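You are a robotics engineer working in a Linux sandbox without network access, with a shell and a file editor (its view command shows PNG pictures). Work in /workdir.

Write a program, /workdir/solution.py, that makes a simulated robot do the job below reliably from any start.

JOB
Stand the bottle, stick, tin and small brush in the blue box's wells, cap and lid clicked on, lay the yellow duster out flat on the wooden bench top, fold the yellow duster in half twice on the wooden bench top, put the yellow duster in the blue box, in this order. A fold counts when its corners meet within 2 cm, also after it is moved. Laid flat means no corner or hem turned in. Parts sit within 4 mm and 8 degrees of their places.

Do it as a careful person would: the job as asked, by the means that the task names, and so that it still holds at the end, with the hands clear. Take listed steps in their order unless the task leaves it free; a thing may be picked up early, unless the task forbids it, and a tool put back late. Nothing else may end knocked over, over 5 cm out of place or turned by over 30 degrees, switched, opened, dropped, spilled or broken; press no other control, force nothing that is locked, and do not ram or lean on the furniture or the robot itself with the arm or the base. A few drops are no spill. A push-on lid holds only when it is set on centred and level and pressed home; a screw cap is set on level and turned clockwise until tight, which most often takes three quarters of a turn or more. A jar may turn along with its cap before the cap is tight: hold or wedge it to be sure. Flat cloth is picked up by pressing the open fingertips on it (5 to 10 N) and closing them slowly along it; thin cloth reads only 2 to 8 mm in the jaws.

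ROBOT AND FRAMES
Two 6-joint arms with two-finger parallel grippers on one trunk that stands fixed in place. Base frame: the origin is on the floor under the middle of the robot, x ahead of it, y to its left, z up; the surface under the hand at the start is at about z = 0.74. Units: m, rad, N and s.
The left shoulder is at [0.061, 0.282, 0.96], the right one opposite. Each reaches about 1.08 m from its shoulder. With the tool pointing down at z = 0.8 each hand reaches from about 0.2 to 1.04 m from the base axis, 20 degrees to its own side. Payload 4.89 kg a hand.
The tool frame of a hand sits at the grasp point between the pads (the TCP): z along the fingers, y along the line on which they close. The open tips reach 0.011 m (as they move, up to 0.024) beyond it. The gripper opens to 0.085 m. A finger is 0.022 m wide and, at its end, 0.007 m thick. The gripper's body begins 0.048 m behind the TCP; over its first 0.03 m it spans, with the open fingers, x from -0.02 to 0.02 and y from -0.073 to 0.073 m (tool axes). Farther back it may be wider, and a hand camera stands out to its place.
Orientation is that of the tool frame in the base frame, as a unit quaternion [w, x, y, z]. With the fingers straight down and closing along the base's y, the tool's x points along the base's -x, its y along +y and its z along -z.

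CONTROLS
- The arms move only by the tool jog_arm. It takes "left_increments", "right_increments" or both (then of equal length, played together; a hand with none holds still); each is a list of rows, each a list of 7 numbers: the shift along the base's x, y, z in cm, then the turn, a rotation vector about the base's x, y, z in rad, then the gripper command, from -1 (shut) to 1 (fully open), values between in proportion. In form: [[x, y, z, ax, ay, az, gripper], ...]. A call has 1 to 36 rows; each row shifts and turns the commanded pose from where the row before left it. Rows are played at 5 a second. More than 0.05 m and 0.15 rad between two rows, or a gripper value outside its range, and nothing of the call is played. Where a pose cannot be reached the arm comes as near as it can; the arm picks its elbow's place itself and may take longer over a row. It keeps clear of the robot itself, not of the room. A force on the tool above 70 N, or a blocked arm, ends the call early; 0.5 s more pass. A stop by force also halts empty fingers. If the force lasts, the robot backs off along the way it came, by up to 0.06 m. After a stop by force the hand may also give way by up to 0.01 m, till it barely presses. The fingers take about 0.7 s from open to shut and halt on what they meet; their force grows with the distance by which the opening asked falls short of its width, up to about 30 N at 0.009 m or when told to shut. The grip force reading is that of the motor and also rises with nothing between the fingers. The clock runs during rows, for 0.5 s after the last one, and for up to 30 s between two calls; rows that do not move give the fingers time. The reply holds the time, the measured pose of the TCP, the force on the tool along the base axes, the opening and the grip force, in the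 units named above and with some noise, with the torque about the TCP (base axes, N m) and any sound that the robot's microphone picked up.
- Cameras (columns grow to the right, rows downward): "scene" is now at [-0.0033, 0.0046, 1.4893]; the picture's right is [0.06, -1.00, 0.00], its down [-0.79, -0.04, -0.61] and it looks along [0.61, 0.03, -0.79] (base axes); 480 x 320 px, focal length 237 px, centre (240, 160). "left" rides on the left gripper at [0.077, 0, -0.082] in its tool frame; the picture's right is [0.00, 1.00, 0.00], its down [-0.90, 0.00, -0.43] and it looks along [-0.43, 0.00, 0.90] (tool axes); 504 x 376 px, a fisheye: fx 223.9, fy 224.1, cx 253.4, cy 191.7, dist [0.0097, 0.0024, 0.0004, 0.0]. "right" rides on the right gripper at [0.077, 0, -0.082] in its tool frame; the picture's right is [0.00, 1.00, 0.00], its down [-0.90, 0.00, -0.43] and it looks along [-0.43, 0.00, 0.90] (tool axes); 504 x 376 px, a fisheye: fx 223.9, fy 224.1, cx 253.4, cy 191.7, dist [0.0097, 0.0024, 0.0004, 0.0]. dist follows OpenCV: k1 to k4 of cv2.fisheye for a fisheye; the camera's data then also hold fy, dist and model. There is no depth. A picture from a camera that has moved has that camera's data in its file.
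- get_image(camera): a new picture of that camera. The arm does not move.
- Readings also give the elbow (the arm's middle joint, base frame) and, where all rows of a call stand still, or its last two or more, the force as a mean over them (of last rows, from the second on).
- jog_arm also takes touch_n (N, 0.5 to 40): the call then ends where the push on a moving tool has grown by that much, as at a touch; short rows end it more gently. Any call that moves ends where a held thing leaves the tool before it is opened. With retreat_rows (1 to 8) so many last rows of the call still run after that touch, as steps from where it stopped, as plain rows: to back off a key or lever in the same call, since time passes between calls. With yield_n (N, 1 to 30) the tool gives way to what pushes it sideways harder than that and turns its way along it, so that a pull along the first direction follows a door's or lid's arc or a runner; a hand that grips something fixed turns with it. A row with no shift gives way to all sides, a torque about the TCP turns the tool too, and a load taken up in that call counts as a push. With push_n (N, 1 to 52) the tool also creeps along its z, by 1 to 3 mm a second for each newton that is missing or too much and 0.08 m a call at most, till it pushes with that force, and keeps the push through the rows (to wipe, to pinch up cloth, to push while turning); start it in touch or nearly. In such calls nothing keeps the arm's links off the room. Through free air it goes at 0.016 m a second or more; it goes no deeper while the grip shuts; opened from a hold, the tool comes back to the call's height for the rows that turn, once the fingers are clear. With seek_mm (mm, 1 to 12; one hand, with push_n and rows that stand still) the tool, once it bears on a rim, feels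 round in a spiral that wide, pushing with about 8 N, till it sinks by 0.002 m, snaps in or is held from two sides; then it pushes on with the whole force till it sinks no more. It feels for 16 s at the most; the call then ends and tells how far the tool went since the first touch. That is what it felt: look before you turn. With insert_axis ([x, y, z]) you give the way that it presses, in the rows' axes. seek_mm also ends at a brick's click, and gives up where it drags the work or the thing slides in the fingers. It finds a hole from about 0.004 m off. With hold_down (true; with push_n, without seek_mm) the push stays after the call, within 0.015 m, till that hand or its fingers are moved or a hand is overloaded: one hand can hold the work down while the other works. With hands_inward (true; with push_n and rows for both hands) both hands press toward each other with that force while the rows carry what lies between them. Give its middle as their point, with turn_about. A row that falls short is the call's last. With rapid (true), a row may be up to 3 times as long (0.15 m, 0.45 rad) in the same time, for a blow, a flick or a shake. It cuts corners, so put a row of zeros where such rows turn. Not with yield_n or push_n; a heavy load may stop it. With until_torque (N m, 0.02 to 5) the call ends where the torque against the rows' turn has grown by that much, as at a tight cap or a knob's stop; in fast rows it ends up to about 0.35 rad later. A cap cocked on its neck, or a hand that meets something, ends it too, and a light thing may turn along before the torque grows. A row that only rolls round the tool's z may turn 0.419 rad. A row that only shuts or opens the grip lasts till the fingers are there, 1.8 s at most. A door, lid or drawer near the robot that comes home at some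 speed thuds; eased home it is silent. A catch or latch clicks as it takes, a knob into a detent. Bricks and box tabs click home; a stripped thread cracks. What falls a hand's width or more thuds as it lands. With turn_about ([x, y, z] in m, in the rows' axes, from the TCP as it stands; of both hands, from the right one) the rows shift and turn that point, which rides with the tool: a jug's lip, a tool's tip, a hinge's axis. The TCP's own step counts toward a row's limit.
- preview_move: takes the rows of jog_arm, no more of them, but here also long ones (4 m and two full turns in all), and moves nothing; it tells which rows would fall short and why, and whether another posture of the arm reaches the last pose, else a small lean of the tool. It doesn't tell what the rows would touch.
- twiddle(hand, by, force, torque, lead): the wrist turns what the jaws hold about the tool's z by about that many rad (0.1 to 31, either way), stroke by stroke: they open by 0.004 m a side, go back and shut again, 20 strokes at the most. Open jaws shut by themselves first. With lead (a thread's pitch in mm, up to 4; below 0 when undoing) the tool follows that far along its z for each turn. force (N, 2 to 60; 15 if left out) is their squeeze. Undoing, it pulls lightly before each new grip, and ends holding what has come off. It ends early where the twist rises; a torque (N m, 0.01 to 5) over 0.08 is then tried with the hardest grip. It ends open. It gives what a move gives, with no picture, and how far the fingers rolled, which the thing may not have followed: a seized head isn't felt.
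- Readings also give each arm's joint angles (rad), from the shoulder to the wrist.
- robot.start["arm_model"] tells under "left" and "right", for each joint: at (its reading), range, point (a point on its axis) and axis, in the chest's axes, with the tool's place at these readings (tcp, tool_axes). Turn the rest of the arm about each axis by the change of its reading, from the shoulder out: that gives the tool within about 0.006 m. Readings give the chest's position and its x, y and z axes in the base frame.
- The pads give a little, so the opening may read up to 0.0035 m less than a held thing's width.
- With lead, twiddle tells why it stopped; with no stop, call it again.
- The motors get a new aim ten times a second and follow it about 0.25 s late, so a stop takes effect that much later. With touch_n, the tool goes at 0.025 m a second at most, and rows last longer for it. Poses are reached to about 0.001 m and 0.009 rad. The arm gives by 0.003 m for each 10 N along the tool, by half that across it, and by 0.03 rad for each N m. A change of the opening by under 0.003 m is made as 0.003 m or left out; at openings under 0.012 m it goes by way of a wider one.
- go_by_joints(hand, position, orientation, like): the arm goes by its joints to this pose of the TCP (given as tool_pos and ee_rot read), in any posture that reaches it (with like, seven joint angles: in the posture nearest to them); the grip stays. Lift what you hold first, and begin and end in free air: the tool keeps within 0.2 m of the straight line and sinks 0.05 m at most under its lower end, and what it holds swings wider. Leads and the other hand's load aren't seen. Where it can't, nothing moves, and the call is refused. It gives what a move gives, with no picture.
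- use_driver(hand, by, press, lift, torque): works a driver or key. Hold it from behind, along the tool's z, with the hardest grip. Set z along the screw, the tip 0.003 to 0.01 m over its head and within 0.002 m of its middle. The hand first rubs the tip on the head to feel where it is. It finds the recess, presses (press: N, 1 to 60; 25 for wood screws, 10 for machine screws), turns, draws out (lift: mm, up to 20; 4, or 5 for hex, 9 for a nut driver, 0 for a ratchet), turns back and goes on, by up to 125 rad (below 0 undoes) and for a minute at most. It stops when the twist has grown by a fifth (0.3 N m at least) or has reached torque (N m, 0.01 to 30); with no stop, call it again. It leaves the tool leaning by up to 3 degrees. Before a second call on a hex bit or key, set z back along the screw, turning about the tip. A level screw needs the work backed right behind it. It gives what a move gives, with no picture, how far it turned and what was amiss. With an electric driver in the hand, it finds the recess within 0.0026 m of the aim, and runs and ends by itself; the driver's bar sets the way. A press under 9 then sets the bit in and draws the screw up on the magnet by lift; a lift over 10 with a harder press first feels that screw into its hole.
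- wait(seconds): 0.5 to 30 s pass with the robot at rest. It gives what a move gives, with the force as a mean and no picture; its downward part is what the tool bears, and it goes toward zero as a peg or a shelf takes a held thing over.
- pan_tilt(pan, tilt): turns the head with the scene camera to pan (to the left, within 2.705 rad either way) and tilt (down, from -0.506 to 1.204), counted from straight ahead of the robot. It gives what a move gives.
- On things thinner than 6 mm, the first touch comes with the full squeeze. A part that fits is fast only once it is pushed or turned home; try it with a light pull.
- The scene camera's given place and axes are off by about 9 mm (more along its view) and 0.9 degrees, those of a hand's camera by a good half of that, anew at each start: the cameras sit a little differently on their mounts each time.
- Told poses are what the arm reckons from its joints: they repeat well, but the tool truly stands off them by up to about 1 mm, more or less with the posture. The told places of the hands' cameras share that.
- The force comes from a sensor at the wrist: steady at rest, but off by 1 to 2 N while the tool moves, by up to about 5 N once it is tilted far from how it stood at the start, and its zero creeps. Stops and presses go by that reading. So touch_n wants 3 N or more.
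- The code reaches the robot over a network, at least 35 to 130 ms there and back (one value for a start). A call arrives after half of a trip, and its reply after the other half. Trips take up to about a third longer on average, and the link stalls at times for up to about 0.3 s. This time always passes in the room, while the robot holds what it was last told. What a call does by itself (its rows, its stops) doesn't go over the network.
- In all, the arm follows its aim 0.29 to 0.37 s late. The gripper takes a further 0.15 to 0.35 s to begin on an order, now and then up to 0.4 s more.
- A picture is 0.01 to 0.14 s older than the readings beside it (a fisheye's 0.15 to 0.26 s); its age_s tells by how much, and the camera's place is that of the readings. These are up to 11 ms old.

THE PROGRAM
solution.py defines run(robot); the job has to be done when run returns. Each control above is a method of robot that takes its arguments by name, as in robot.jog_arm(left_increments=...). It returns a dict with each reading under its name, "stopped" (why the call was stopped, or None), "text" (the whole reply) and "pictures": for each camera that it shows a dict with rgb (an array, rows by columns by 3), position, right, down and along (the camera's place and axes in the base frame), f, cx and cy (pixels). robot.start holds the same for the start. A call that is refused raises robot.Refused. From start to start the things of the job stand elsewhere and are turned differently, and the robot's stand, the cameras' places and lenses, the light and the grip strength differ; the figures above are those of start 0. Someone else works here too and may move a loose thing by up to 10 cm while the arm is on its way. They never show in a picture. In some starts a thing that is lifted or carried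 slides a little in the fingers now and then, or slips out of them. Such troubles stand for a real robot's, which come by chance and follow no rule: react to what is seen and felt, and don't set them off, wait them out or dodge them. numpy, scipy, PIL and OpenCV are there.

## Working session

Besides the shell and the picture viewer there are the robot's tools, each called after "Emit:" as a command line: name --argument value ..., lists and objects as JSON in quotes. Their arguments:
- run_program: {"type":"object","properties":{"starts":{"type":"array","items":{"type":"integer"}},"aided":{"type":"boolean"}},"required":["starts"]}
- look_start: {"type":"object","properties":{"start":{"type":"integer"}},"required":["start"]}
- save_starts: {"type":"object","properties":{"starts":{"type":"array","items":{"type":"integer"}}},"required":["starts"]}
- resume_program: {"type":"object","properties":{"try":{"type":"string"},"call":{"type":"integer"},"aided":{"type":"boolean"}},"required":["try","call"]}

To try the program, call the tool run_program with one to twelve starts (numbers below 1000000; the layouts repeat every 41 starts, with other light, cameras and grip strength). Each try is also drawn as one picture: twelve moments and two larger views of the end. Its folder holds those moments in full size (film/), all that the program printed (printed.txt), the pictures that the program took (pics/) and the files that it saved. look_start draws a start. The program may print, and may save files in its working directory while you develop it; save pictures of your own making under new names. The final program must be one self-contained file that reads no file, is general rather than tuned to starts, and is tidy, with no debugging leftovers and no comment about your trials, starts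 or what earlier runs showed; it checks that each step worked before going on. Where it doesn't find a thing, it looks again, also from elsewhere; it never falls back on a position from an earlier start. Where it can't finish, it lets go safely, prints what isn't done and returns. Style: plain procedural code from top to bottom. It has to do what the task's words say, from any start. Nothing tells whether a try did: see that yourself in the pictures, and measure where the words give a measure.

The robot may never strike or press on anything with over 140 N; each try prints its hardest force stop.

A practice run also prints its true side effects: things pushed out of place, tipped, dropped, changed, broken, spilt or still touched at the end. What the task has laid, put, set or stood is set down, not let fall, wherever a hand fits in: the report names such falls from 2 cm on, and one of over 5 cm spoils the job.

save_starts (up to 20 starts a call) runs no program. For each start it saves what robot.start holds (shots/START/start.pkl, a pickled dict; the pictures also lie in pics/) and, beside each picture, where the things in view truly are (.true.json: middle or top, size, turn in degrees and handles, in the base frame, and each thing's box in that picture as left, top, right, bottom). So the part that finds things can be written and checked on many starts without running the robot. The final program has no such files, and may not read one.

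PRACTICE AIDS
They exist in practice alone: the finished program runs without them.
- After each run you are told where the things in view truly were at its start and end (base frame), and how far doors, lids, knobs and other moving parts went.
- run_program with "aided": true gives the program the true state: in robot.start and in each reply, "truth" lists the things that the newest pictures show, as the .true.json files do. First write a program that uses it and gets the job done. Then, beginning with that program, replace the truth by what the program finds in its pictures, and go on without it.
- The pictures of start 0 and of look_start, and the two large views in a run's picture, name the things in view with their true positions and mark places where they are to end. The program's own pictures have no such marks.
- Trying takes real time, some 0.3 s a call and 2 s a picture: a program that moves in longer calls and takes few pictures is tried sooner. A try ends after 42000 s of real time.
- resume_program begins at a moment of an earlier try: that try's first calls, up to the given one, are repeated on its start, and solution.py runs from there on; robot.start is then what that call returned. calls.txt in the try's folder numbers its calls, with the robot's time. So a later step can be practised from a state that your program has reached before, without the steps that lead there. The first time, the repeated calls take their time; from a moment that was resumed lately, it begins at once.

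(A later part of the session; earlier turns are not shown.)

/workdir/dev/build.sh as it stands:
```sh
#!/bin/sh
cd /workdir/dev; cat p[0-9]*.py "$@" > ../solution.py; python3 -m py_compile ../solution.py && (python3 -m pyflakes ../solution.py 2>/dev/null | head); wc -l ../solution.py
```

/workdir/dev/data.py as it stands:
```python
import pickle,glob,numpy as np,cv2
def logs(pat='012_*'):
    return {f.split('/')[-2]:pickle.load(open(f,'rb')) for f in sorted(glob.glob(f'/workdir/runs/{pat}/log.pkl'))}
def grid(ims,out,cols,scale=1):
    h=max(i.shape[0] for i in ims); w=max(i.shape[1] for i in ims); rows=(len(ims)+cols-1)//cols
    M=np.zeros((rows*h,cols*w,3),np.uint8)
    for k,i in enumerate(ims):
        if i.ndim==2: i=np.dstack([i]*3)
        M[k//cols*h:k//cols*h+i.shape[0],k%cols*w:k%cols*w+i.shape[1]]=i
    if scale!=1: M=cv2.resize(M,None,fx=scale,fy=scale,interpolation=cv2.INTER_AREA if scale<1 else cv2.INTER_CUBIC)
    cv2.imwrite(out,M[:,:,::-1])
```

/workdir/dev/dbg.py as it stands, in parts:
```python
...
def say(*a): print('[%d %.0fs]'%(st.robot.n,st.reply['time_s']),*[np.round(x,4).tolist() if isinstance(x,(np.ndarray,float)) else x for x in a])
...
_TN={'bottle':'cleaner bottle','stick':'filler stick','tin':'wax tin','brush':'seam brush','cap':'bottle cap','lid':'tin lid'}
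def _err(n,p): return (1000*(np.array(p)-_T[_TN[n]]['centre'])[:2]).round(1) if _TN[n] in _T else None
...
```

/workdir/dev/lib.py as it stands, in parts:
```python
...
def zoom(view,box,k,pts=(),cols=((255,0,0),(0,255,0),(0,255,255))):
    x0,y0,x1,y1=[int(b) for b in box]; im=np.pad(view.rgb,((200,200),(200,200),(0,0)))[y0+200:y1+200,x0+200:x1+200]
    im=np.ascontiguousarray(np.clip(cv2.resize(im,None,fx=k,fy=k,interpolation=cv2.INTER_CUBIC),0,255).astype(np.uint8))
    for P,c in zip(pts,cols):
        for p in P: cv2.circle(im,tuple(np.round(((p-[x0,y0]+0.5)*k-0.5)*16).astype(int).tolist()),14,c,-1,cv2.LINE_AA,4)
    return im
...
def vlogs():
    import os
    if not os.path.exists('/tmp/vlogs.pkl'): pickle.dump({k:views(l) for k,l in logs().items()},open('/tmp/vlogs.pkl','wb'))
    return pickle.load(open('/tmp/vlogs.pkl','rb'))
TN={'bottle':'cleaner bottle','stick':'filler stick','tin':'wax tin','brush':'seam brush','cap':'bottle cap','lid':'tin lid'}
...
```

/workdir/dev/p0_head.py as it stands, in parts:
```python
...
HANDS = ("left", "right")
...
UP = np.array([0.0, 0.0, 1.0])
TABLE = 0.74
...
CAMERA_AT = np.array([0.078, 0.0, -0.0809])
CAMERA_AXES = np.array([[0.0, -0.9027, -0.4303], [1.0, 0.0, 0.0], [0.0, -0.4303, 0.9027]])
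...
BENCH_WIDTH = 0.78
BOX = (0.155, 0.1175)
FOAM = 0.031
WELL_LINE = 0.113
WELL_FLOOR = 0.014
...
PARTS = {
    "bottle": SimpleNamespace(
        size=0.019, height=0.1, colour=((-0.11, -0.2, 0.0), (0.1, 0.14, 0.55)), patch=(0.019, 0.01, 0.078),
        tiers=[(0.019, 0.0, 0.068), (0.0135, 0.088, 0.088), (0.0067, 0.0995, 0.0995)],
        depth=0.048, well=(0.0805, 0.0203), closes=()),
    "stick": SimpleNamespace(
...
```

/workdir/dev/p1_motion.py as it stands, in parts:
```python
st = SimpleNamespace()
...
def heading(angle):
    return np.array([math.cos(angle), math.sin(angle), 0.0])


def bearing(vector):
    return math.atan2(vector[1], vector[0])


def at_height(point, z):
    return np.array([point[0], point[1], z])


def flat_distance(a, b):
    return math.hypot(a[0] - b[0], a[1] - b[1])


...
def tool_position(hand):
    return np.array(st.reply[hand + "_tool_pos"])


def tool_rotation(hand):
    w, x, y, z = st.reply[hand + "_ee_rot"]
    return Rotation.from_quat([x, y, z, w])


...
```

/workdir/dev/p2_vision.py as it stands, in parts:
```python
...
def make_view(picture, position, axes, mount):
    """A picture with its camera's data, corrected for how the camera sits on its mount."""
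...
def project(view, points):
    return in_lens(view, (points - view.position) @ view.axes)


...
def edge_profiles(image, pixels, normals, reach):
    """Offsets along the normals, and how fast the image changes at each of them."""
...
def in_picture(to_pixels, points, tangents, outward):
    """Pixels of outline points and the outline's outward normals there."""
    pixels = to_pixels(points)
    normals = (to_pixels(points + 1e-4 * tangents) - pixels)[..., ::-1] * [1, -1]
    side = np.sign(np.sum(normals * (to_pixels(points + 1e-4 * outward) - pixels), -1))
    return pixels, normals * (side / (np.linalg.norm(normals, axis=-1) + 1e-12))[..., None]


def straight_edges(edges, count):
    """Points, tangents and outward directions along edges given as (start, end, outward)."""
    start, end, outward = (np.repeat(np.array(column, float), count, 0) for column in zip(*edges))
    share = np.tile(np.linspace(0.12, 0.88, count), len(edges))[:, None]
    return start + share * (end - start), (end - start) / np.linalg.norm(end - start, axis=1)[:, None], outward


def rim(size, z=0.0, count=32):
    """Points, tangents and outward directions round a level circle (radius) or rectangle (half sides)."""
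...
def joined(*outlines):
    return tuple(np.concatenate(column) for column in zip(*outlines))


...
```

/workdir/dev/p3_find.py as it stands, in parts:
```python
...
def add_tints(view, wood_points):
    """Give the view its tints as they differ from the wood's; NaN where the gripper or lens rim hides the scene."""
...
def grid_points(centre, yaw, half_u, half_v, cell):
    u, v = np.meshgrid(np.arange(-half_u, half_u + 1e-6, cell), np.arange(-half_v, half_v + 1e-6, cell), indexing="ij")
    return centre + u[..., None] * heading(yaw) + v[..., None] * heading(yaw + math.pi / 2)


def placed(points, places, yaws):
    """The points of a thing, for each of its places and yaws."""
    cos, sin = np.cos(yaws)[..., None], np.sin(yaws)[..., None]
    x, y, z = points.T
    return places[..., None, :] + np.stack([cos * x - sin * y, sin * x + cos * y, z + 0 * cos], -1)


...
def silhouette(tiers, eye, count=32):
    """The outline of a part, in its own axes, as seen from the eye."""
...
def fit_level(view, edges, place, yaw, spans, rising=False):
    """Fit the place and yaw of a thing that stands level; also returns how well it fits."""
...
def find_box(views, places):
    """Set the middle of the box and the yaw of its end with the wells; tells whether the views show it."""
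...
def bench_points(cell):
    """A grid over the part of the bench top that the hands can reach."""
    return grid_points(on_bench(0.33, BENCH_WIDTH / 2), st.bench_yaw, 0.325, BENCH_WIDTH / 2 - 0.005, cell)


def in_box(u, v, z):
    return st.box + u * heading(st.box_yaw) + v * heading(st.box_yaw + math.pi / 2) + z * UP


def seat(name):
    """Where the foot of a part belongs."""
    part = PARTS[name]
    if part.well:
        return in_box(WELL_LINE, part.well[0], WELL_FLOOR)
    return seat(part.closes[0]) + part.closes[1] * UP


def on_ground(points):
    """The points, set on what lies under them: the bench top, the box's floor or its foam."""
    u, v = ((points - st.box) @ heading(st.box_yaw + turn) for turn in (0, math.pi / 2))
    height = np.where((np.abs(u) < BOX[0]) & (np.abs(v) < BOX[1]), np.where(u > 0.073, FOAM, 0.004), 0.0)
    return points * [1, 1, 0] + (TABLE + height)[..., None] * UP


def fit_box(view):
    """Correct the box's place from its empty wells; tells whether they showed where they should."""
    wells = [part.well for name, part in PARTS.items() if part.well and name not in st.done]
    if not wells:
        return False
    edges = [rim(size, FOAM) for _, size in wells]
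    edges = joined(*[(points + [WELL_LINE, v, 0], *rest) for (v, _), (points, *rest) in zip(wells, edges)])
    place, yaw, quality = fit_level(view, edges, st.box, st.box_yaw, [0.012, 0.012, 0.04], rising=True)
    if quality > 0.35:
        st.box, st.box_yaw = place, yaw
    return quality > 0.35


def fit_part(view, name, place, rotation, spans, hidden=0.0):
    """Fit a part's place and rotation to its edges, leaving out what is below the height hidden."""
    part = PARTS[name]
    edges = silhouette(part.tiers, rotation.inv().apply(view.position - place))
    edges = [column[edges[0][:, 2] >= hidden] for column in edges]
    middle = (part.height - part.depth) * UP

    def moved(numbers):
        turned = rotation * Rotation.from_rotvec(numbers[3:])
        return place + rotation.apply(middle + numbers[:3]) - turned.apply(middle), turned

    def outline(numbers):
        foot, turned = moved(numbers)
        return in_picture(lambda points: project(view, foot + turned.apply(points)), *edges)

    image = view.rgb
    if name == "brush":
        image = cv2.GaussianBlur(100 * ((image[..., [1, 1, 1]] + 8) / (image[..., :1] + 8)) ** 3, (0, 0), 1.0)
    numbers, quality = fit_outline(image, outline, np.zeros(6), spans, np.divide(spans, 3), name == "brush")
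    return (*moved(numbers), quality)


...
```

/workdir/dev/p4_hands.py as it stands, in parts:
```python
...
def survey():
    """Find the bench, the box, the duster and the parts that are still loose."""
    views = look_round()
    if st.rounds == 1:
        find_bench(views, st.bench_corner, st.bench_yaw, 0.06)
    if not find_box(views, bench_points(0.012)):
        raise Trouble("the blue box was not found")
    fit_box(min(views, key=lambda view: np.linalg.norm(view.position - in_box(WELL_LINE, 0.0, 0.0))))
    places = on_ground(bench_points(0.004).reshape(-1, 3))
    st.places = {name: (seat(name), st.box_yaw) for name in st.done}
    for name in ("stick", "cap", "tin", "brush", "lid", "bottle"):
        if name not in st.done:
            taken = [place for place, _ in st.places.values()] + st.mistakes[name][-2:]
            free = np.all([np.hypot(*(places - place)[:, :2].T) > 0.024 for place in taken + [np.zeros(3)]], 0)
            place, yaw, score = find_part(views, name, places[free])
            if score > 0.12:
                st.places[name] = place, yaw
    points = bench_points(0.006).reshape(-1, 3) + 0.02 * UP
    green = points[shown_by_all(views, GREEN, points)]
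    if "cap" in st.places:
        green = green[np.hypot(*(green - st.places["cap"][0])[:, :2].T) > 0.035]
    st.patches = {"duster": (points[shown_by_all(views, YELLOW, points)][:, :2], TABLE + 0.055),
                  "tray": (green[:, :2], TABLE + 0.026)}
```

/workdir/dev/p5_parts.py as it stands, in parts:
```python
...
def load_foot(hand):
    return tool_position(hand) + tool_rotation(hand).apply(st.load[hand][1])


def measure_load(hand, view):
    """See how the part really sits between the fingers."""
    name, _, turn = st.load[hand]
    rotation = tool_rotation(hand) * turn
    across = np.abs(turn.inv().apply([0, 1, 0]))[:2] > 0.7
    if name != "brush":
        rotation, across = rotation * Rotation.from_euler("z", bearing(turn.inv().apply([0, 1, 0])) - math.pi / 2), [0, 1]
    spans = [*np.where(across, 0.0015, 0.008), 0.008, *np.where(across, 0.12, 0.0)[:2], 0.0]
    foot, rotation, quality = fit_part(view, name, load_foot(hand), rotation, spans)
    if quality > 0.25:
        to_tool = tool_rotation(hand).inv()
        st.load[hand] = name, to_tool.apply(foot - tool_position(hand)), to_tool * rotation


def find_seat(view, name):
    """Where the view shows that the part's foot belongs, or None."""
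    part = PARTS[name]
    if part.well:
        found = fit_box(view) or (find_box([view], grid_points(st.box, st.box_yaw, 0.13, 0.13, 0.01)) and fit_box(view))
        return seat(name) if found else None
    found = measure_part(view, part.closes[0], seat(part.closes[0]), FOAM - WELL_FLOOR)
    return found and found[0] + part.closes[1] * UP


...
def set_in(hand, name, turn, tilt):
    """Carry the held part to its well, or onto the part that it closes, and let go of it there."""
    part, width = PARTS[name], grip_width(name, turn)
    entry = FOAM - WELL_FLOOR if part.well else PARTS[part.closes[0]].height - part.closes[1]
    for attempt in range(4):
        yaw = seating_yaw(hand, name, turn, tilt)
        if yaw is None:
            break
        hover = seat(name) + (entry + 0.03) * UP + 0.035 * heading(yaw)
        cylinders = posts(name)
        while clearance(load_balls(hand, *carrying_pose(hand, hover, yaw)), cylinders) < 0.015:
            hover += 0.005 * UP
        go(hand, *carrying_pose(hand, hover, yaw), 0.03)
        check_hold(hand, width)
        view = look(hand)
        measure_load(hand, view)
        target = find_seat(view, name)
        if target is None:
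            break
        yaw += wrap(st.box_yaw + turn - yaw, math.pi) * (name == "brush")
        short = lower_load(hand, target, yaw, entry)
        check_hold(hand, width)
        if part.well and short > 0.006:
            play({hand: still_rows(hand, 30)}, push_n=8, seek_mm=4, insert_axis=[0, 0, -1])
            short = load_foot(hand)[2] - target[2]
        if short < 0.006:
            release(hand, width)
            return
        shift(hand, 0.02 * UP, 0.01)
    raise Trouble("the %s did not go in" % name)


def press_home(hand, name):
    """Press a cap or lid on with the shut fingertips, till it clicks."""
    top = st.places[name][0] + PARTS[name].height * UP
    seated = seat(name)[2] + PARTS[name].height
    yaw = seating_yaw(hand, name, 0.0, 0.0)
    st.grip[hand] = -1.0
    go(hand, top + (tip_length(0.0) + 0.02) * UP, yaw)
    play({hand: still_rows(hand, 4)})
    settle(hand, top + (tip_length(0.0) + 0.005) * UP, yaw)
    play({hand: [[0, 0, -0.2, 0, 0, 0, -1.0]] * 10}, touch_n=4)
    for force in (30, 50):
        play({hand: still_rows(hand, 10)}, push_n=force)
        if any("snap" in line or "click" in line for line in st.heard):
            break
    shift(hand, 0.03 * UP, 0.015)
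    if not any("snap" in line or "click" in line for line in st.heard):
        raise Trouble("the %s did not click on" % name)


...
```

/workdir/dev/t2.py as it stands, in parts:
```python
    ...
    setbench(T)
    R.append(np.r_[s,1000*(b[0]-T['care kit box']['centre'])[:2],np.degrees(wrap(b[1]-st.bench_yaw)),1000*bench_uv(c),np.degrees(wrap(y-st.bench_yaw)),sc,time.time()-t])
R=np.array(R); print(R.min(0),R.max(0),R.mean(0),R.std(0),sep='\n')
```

```bash
cd /workdir/dev; cat >> lib.py <<'E'
def load(run):
    """log of a dbg run; entries get .v; use(e) restores st"""
    log=pickle.load(open(f'/workdir/runs/{run}/log.pkl','rb'))
    for e in log:
        if e['hand'] in HANDS:
            M=[x for x in log[::-1] if x['st']['mounts'][e['hand']]][0]['st']['mounts'][e['hand']]; b=max(q for _,q in M)
            e['v']=make_view(e['pic'],e['pos']+e['rot']@CAMERA_AT,e['rot']@CAMERA_AXES,np.mean([m for m,q in M if q>0.8*b],0))
    return log
def use(e):
    vars(st).update(pickle.loads(pickle.dumps(e['st']))); h=e['hand']; x,y,z,w=Rotation.from_matrix(e['rot']).as_quat()
    st.reply={h+'_tool_pos':e['pos'],h+'_ee_rot':[w,x,y,z],h+'_opening':e['opening']}
    return add_tints(e['v'],bench_points(0.015))
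def runs(pat): return [f.split('/')[-2] for f in sorted(glob.glob(f'/workdir/runs/{pat}/log.pkl'))]
E
rm -f /tmp/m.png; cat > t8.py <<'E'
from lib import *
ims=[]
for run in ['039_start1','039_start0']:
  seen=set()
  for e in load(run):
    if not e['tag'].startswith('set_in'): continue
    v=use(e); h=e['hand']; n,o,t=st.load[h]
    if n in seen: continue
    seen.add(n)
    P=lambda: (lambda p,r: project(v,p+r.apply(silhouette(PARTS[n].tiers,r.inv().apply(v.position-p))[0])))(load_foot(h),tool_rotation(h)*st.load[h][2])
    a=P(); measure_load(h,v); b=P()
    ims.append(zoom(v,(175,110,335,330),1.5,[b,a]))
grid(ims,'/tmp/m.png',6)
E
python3 t8.py
```

```text
(no output)
```

View /tmp/m.png

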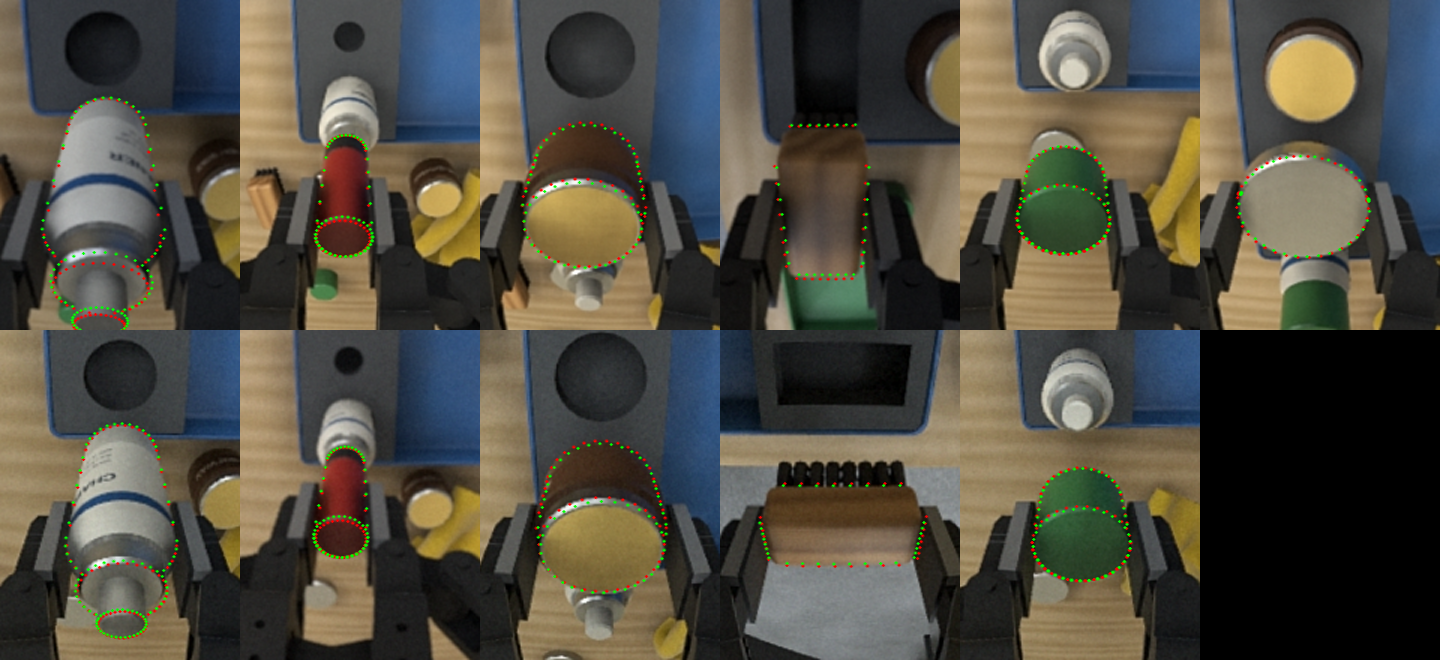

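```bash
cd /workdir/dev; python3 - <<'E'
s=open('p5_parts.py').read()
old=s[s.index('def measure_load'):s.index('def find_seat')]
new='''def measure_load(hand, view):
    """See how the part sits between the fingers: as it was taken, or slid and tipped if that fits clearly better."""
    name, _, turn = st.load[hand]
    rotation = tool_rotation(hand) * turn
    if name != "brush":
        rotation = rotation * Rotation.from_euler("z", bearing(turn.inv().apply([0, 1, 0])) - math.pi / 2)
    across = np.abs((rotation.inv() * tool_rotation(hand)).apply([0, 1, 0]))[:2] > 0.7
    as_taken, slid = (fit_part(view, name, load_foot(hand), rotation, spans) for spans in (
        [*np.where(across, 0.001, 0.002), 0, 0, 0, 0], [*np.where(across, 0.001, 0.01), 0.012, *(0.15 * across), 0]))
    foot, rotation, quality = slid if slid[2] > 1.4 * as_taken[2] + 0.05 else as_taken
    if quality > 0.2:
        to_tool = tool_rotation(hand).inv()
        st.load[hand] = name, to_tool.apply(foot - tool_position(hand)), to_tool * rotation


'''
open('p5_parts.py','w').write(s.replace(old,new))
s=open('p3_find.py').read()
old=s[s.index('def fit_box'):s.index('def fit_part')]
new='''def fit_box(view):
    """Correct the box's place from its outline, and then from its empty wells; tells whether they fitted."""
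    eye = Rotation.from_euler("z", -st.box_yaw).apply(view.position - st.box)
    edges = joined(silhouette([(BOX, 0.0, 0.032)], eye, 48),
                   straight_edges([((0.073, -0.11, FOAM), (0.073, 0.11, FOAM), (-1, 0, 0))], 8))
    place, yaw, quality = fit_level(view, edges, st.box, st.box_yaw, [0.02, 0.02, 0.06])
    wells = [(rim(part.well[1], FOAM), part.well[0]) for name, part in PARTS.items() if part.well and name not in st.done]
    if wells:
        edges = joined(*[(points + [WELL_LINE, v, 0], *rest) for (points, *rest), v in wells])
        place, yaw, quality = fit_level(view, edges, place, yaw, [0.008, 0.008, 0.01], rising=True)
    if quality > 0.25:
        st.box, st.box_yaw = place, yaw
    return quality > 0.25


'''
open('p3_find.py','w').write(s.replace(old,new))
E
cat > t9.py <<'E'
from lib import *
from collections import defaultdict
R=defaultdict(list)
for k,log in vlogs().items():
    T=log[-1]['truth']; c=at_height(T['care kit box']['centre'],TABLE); r=Rotation.from_euler('z',np.radians(T['care kit box']['yaw']))
    for e in log:
        if e['tag'] not in('survey','cal'): continue
        v=e['v']; eye=r.inv().apply(v.position-c)
        E=joined(silhouette([(BOX, 0.0, 0.032)], eye, 48),straight_edges([((0.073, -0.11, FOAM), (0.073, 0.11, FOAM), (-1, 0, 0))], 8))
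        px,nr=in_picture(lambda q:project(v,c+r.apply(q)),*E); px2=project(v,c+r.apply(E[0]+0.001*E[2]))
        o,s=edge_profiles(v.rgb,px,nr,5); s=np.linalg.norm(s,axis=2); f=o[s.argmax(1)]/np.sum((px2-px)*nr,1)
        ok=(np.linalg.norm(px-v.centre,axis=1)<220)&(px[:,1]>8)&(px[:,1]<220)
        for i in np.where(ok)[0]: R[i//12,round(E[0][i,2],3)].append(f[i])
for k in sorted(R): print(k,len(R[k]),np.percentile(R[k],[10,25,50,75,90]))
E
python3 t9.py; cat > t10.py <<'E'
from lib import *
for run in runs(sys.argv[1]):
  out=[]
  for e in load(run):
    if not e['tag'].startswith('set_in'): continue
    v=use(e); h=e['hand']; n,o,t=st.load[h]; c=np.array(e['truth'][TN[n]]['centre'])
    Q=[]; fp=fit_part
    def fit_part(*a): r=fp(*a); Q.append(r[2]); return r
    import lib; lib.fit_part=fit_part
    a=e['rot'].T@((load_foot(h)-c)*[1,1,0]); measure_load(h,v); b=e['rot'].T@((load_foot(h)-c)*[1,1,0]); lib.fit_part=fit_part=fp
    s=find_seat(v,n); bc=np.array(e['truth']['care kit box']['centre']); by=np.radians(e['truth']['care kit box']['yaw'])
    w=bc+WELL_LINE*heading(by)+PARTS[n].well[0]*heading(by+math.pi/2) if PARTS[n].well else np.array(e['truth'][TN[PARTS[n].closes[0]]]['centre'])
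    s=e['rot'].T@((s-w)*[1,1,0])
    out.append('%s %.1f>%.1f q%.2f/%.2f s%.1f,%.1f'%(n[:3],1000*a[0],1000*b[0],*Q,1000*s[0],1000*s[1]))
  print(run[9:],' | '.join(out))
E
python3 t10.py '039*'
```

```text
(np.int64(0), np.float64(0.032)) 161 [-2.74 -1.86 -0.98  0.61  1.59]
(np.int64(1), np.float64(0.0)) 96 [-1.77 -0.92  0.    0.82  0.92]
(np.int64(1), np.float64(0.032)) 820 [-2.46 -2.02 -1.59 -1.1  -0.65]
(np.int64(2), np.float64(0.032)) 570 [-2.83 -2.31 -1.72 -1.2  -0.86]
(np.int64(3), np.float64(0.0)) 135 [-5.41  5.45  8.42 10.42 11.68]
(np.int64(3), np.float64(0.032)) 454 [-2.18 -1.37 -0.8  -0.26  0.33]
(np.int64(4), np.float64(0.031)) 721 [-2.87 -2.52 -2.18 -1.74 -0.92]
0 bot -0.1>-1.1 q0.37/0.43 s1.1,0.0 | sti 0.2>0.2 q0.53/0.54 s0.4,0.1 | tin -0.2>1.1 q0.33/0.36 s1.0,-0.0 | bru 1.3>2.2 q0.31/0.41 s-16.6,-0.3 | cap -0.2>0.0 q0.40/0.58 s0.8,0.2
1 bot 1.3>0.2 q0.25/0.38 s2.8,-0.0 | sti 1.0>1.0 q0.53/0.66 s0.9,0.0 | tin 0.7>2.2 q0.32/0.39 s1.7,0.6 | bru 2.4>2.0 q0.22/0.28 s-1.2,-1.7 | cap 0.7>0.3 q0.50/0.58 s1.4,-0.4 | lid 0.1>-0.3 q0.48/0.55 s1.3,-0.9
13 bot 0.6>-1.0 q0.36/0.37 s0.6,-0.0 | sti -0.2>-0.4 q0.61/0.46 s1.7,-0.1 | tin 1.1>0.5 q0.45/0.47 s1.3,0.2 | bru 0.5>-1.4 q0.28/0.28 s-4.5,-1.2 | cap 0.0>-0.1 q0.49/0.61 s0.1,0.0 | cap 0.5>0.5 q0.62/0.57 s0.4,0.1 | lid 0.5>-1.1 q0.64/0.48 s0.2,-1.4
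9 bot 0.2>-1.2 q0.26/0.41 s-0.4,-0.3 | sti -0.0>0.5 q0.57/0.51 s0.2,0.8 | tin -0.6>1.0 q0.16/0.36 s-0.2,-0.3 | bru 1.0>4.3 q0.12/0.25 s-0.4,-0.0 | cap -0.3>-0.9 q0.35/0.54 s0.5,-0.6 | cap 0.2>0.1 q0.38/0.53 s0.8,-0.3 | lid -1.5>-1.6 q0.43/0.69 s0.0,-1.0
```

```bash
cd /workdir/dev; python3 - <<'E'
s=open('p5_parts.py').read()
old=s[s.index('def measure_load'):s.index('def find_seat')]
new='''def measure_load(hand, view):
    """See whether the part has slid or tipped between the fingers, and if so take it as it now sits."""
    name, _, turn = st.load[hand]
    before = tool_rotation(hand) * turn
    if name != "brush":
        before = before * Rotation.from_euler("z", bearing(turn.inv().apply([0, 1, 0])) - math.pi / 2)
    across = np.abs((before.inv() * tool_rotation(hand)).apply([0, 1, 0]))[:2] > 0.7
    spans = [*np.where(across, 0.001, 0.01), 0.012, *(0.15 * across), 0]
    foot, rotation, quality = fit_part(view, name, load_foot(hand), before, spans)
    points = silhouette(PARTS[name].tiers, before.inv().apply(view.position - load_foot(hand)))[0]
    moved = project(view, foot + rotation.apply(points)) - project(view, load_foot(hand) + before.apply(points))
    if quality > 0.2 and np.linalg.norm(moved, axis=1).mean() > 4.5:
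        to_tool = tool_rotation(hand).inv()
        st.load[hand] = name, to_tool.apply(foot - tool_position(hand)), to_tool * rotation
    return np.linalg.norm(moved, axis=1).mean()


'''
s=s.replace(old,new)
s=s.replace('''        found = fit_box(view) or (find_box([view], grid_points(st.box, st.box_yaw, 0.13, 0.13, 0.01)) and fit_box(view))
''','''        found = fit_wells(view) or (find_box([view], grid_points(st.box, st.box_yaw, 0.13, 0.13, 0.01))
                                    and fit_box(view) and fit_wells(view))
''')
open('p5_parts.py','w').write(s)
s=open('p3_find.py').read()
old=s[s.index('def fit_box'):s.index('def fit_part')]
new='''def move_box(view, edges, spans, rising):
    place, yaw, quality = fit_level(view, edges, st.box, st.box_yaw, spans, rising)
    if quality > 0.25:
        st.box, st.box_yaw = place, yaw
    return quality > 0.25


def fit_box(view):
    """Correct the box's place from its rim and the edge of its foam; tells whether they fitted."""
    foam = straight_edges([((FOAM_EDGE, -0.11, FOAM), (FOAM_EDGE, 0.11, FOAM), (-1, 0, 0))], 12)
    return move_box(view, joined(rim(BOX, 0.032, 48), foam), [0.02, 0.02, 0.06], False)


def fit_wells(view):
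    """Correct the box's place from its empty wells; tells whether they fitted."""
    wells = [(rim(part.well[1], FOAM), part.well[0]) for name, part in PARTS.items() if part.well and name not in st.done]
    edges = joined(*[(points + [WELL_LINE, v, 0], *rest) for (points, *rest), v in wells])
    return move_box(view, edges, [0.007, 0.007, 0.02], True)


'''
s=s.replace(old,new).replace('u > 0.073','u > FOAM_EDGE')
open('p3_find.py','w').write(s)
s=open('p0_head.py').read()
s=s.replace('BOX = (0.155, 0.1175)','BOX = (0.1537, 0.1162)').replace('WELL_LINE =','FOAM_EDGE = 0.075\nWELL_LINE =')
open('p0_head.py','w').write(s)
E
cat > t10.py <<'E'
from lib import *
for run in runs(sys.argv[1]):
  out=[]
  for e in load(run):
    if e['tag'].startswith('look_round'):
        v=use(e); bc=at_height(e['truth']['care kit box']['centre'],TABLE); st.box=bc+[0.008,-0.009,0]; st.box_yaw+=0.03; q=fit_box(v)
        out.append('B%d %.1f'%(q,1000*flat_distance(st.box,bc)))
    if not e['tag'].startswith('set_in'): continue
    v=use(e); h=e['hand']; n,o,t=st.load[h]
    m=measure_load(h,v)
    s=find_seat(v,n); bc=np.array(e['truth']['care kit box']['centre']); by=np.radians(e['truth']['care kit box']['yaw'])
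    w=bc+WELL_LINE*heading(by)+PARTS[n].well[0]*heading(by+math.pi/2) if PARTS[n].well else np.array(e['truth'][TN[PARTS[n].closes[0]]]['centre'])
    s=e['rot'].T@((s-w)*[1,1,0])
    out.append('%s m%.1f s%.1f,%.1f'%(n[:3],m,1000*s[0],1000*s[1]))
  print(run[9:],' | '.join(out))
E
python3 t10.py '039*'
```

```text
0 B1 1.0 | B1 16.6 | B1 0.8 | B1 1.0 | bot m1.6 s1.1,0.0 | sti m0.7 s0.4,0.1 | tin m1.5 s1.0,-0.0 | bru m2.2 s-0.4,-0.1 | B1 2.2 | B1 3.1 | B1 1.2 | B1 1.4 | cap m0.7 s0.8,0.2 | B0 12.0 | B0 12.0 | B1 0.3 | B1 1.5 | B1 0.7 | B0 12.0 | B1 0.5 | B1 1.1 | B1 0.9 | B1 1.0 | B1 1.3 | B1 1.7 | B0 12.0 | B0 12.0 | B1 0.5 | B1 1.4
1 B1 3.7 | B1 3.1 | B1 1.6 | B1 1.8 | bot m3.4 s2.8,-0.0 | sti m1.2 s0.9,-0.0 | tin m1.7 s1.7,0.6 | bru m2.3 s2.4,-1.6 | cap m0.5 s1.4,-0.4 | lid m1.2 s1.3,-0.9
13 B1 2.2 | B1 1.1 | B1 2.6 | B1 1.6 | bot m2.5 s0.6,-0.0 | sti m2.9 s1.7,-0.1 | tin m1.1 s1.3,0.2 | bru m1.4 s-4.4,-1.2 | cap m0.6 s0.1,0.0 | cap m0.0 s0.4,0.1 | lid m1.0 s0.2,-1.4
9 B1 0.8 | B1 3.5 | B1 1.8 | B1 1.4 | bot m1.2 s-0.4,-0.3 | sti m0.7 s0.2,0.8 | tin m2.3 s-0.2,-0.3 | bru m3.1 s-0.4,-0.0 | cap m0.5 s0.5,-0.6 | cap m0.2 s0.8,-0.3 | lid m1.3 s0.0,-1.0
```

```bash
cd /workdir/dev; rm -f /tmp/m.png; python3 - <<'E'
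from lib import *
ims=[]
for run in ['039_start1','039_start13','039_start9']:
  for e in load(run):
    if not e['tag'].startswith('set_in'): continue
    v=use(e); h=e['hand']; n,o,t=st.load[h]
    if n!='brush': continue
    P=lambda: project(v,placed(rim(PARTS[n].well[1],FOAM)[0]+[WELL_LINE,PARTS[n].well[0],0],st.box,np.array(st.box_yaw)))
    a=P(); find_seat(v,n); b=P(); v.rgb=255*(v.rgb/255)**0.6
    ims.append(zoom(v,(170,0,340,250),2.2,[b,a]))
grid(ims,'/tmp/m.png',3)
E
```

```text
(no output)
```

View /tmp/m.png

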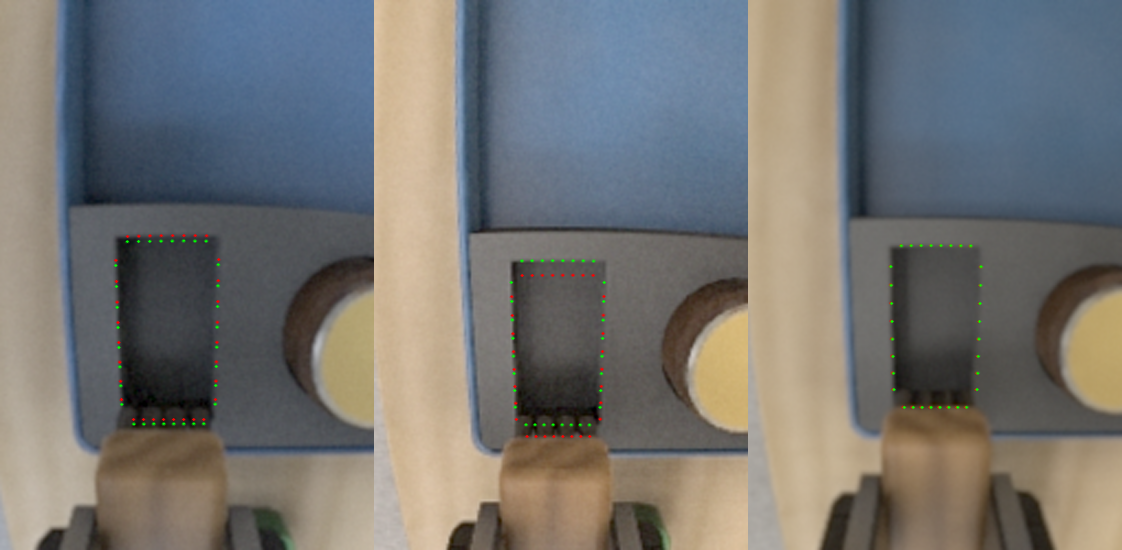

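```bash
cd /workdir/dev; python3 - <<'E'
s=open('p5_parts.py').read()
s=s.replace('0.035 * heading(yaw)','(0.025 + np.max(part.size)) * heading(yaw)')
s=s.replace('''        if part.well and short > 0.006:''','''        if short > 0.005:''').replace("        if short < 0.006:\n","        if short < 0.005 + 0.002 * bool(part.well):\n")
s=s.replace('''    seated = seat(name)[2] + PARTS[name].height
''','')
open('p5_parts.py','w').write(s)
s=open('p4_hands.py').read()
s=s.replace('''    fit_box(min(views, key=lambda view: np.linalg.norm(view.position - in_box(WELL_LINE, 0.0, 0.0))))
''','''    fit_box(min(views, key=lambda view: np.linalg.norm(view.position - st.box)))
''')
open('p4_hands.py','w').write(s)
E
cat > dbg_parts.py <<'E'
_sv=survey
def survey():
    _sv(); b=[(n[:3],None if n not in st.places else round(float(np.linalg.norm(_err(n,st.places[n][0]))))) for n in PARTS if _TN[n] in _T]
    b=[x for x in b if x[1] is None or x[1]>6]
    if b: say('survey',b)
_ml=measure_load
def measure_load(hand,view):
    n,o,t=st.load[hand]; m=_ml(hand,view); n,o2,t2=st.load[hand]
    if m>4.5 or np.linalg.norm(_err(n,load_foot(hand)))>2.5: say(n,'load moved',round(m,1),(1000*(o2-o)).round(1),'tilt',round(math.degrees(math.acos(min(1,t.apply(UP)@t2.apply(UP)))),1),'err',_err(n,load_foot(hand)),_T.get(_TN[n],{}).get('tilt'))
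_ll=lower_load
def lower_load(hand,*a):
    r=_ll(hand,*a)
    if abs(r)>0.004: say(st.load[hand][0],'short',round(1000*r,1))
    return r
E
./build.sh dbg.py dbg_parts.py
```

```text
1176 ../solution.py
```

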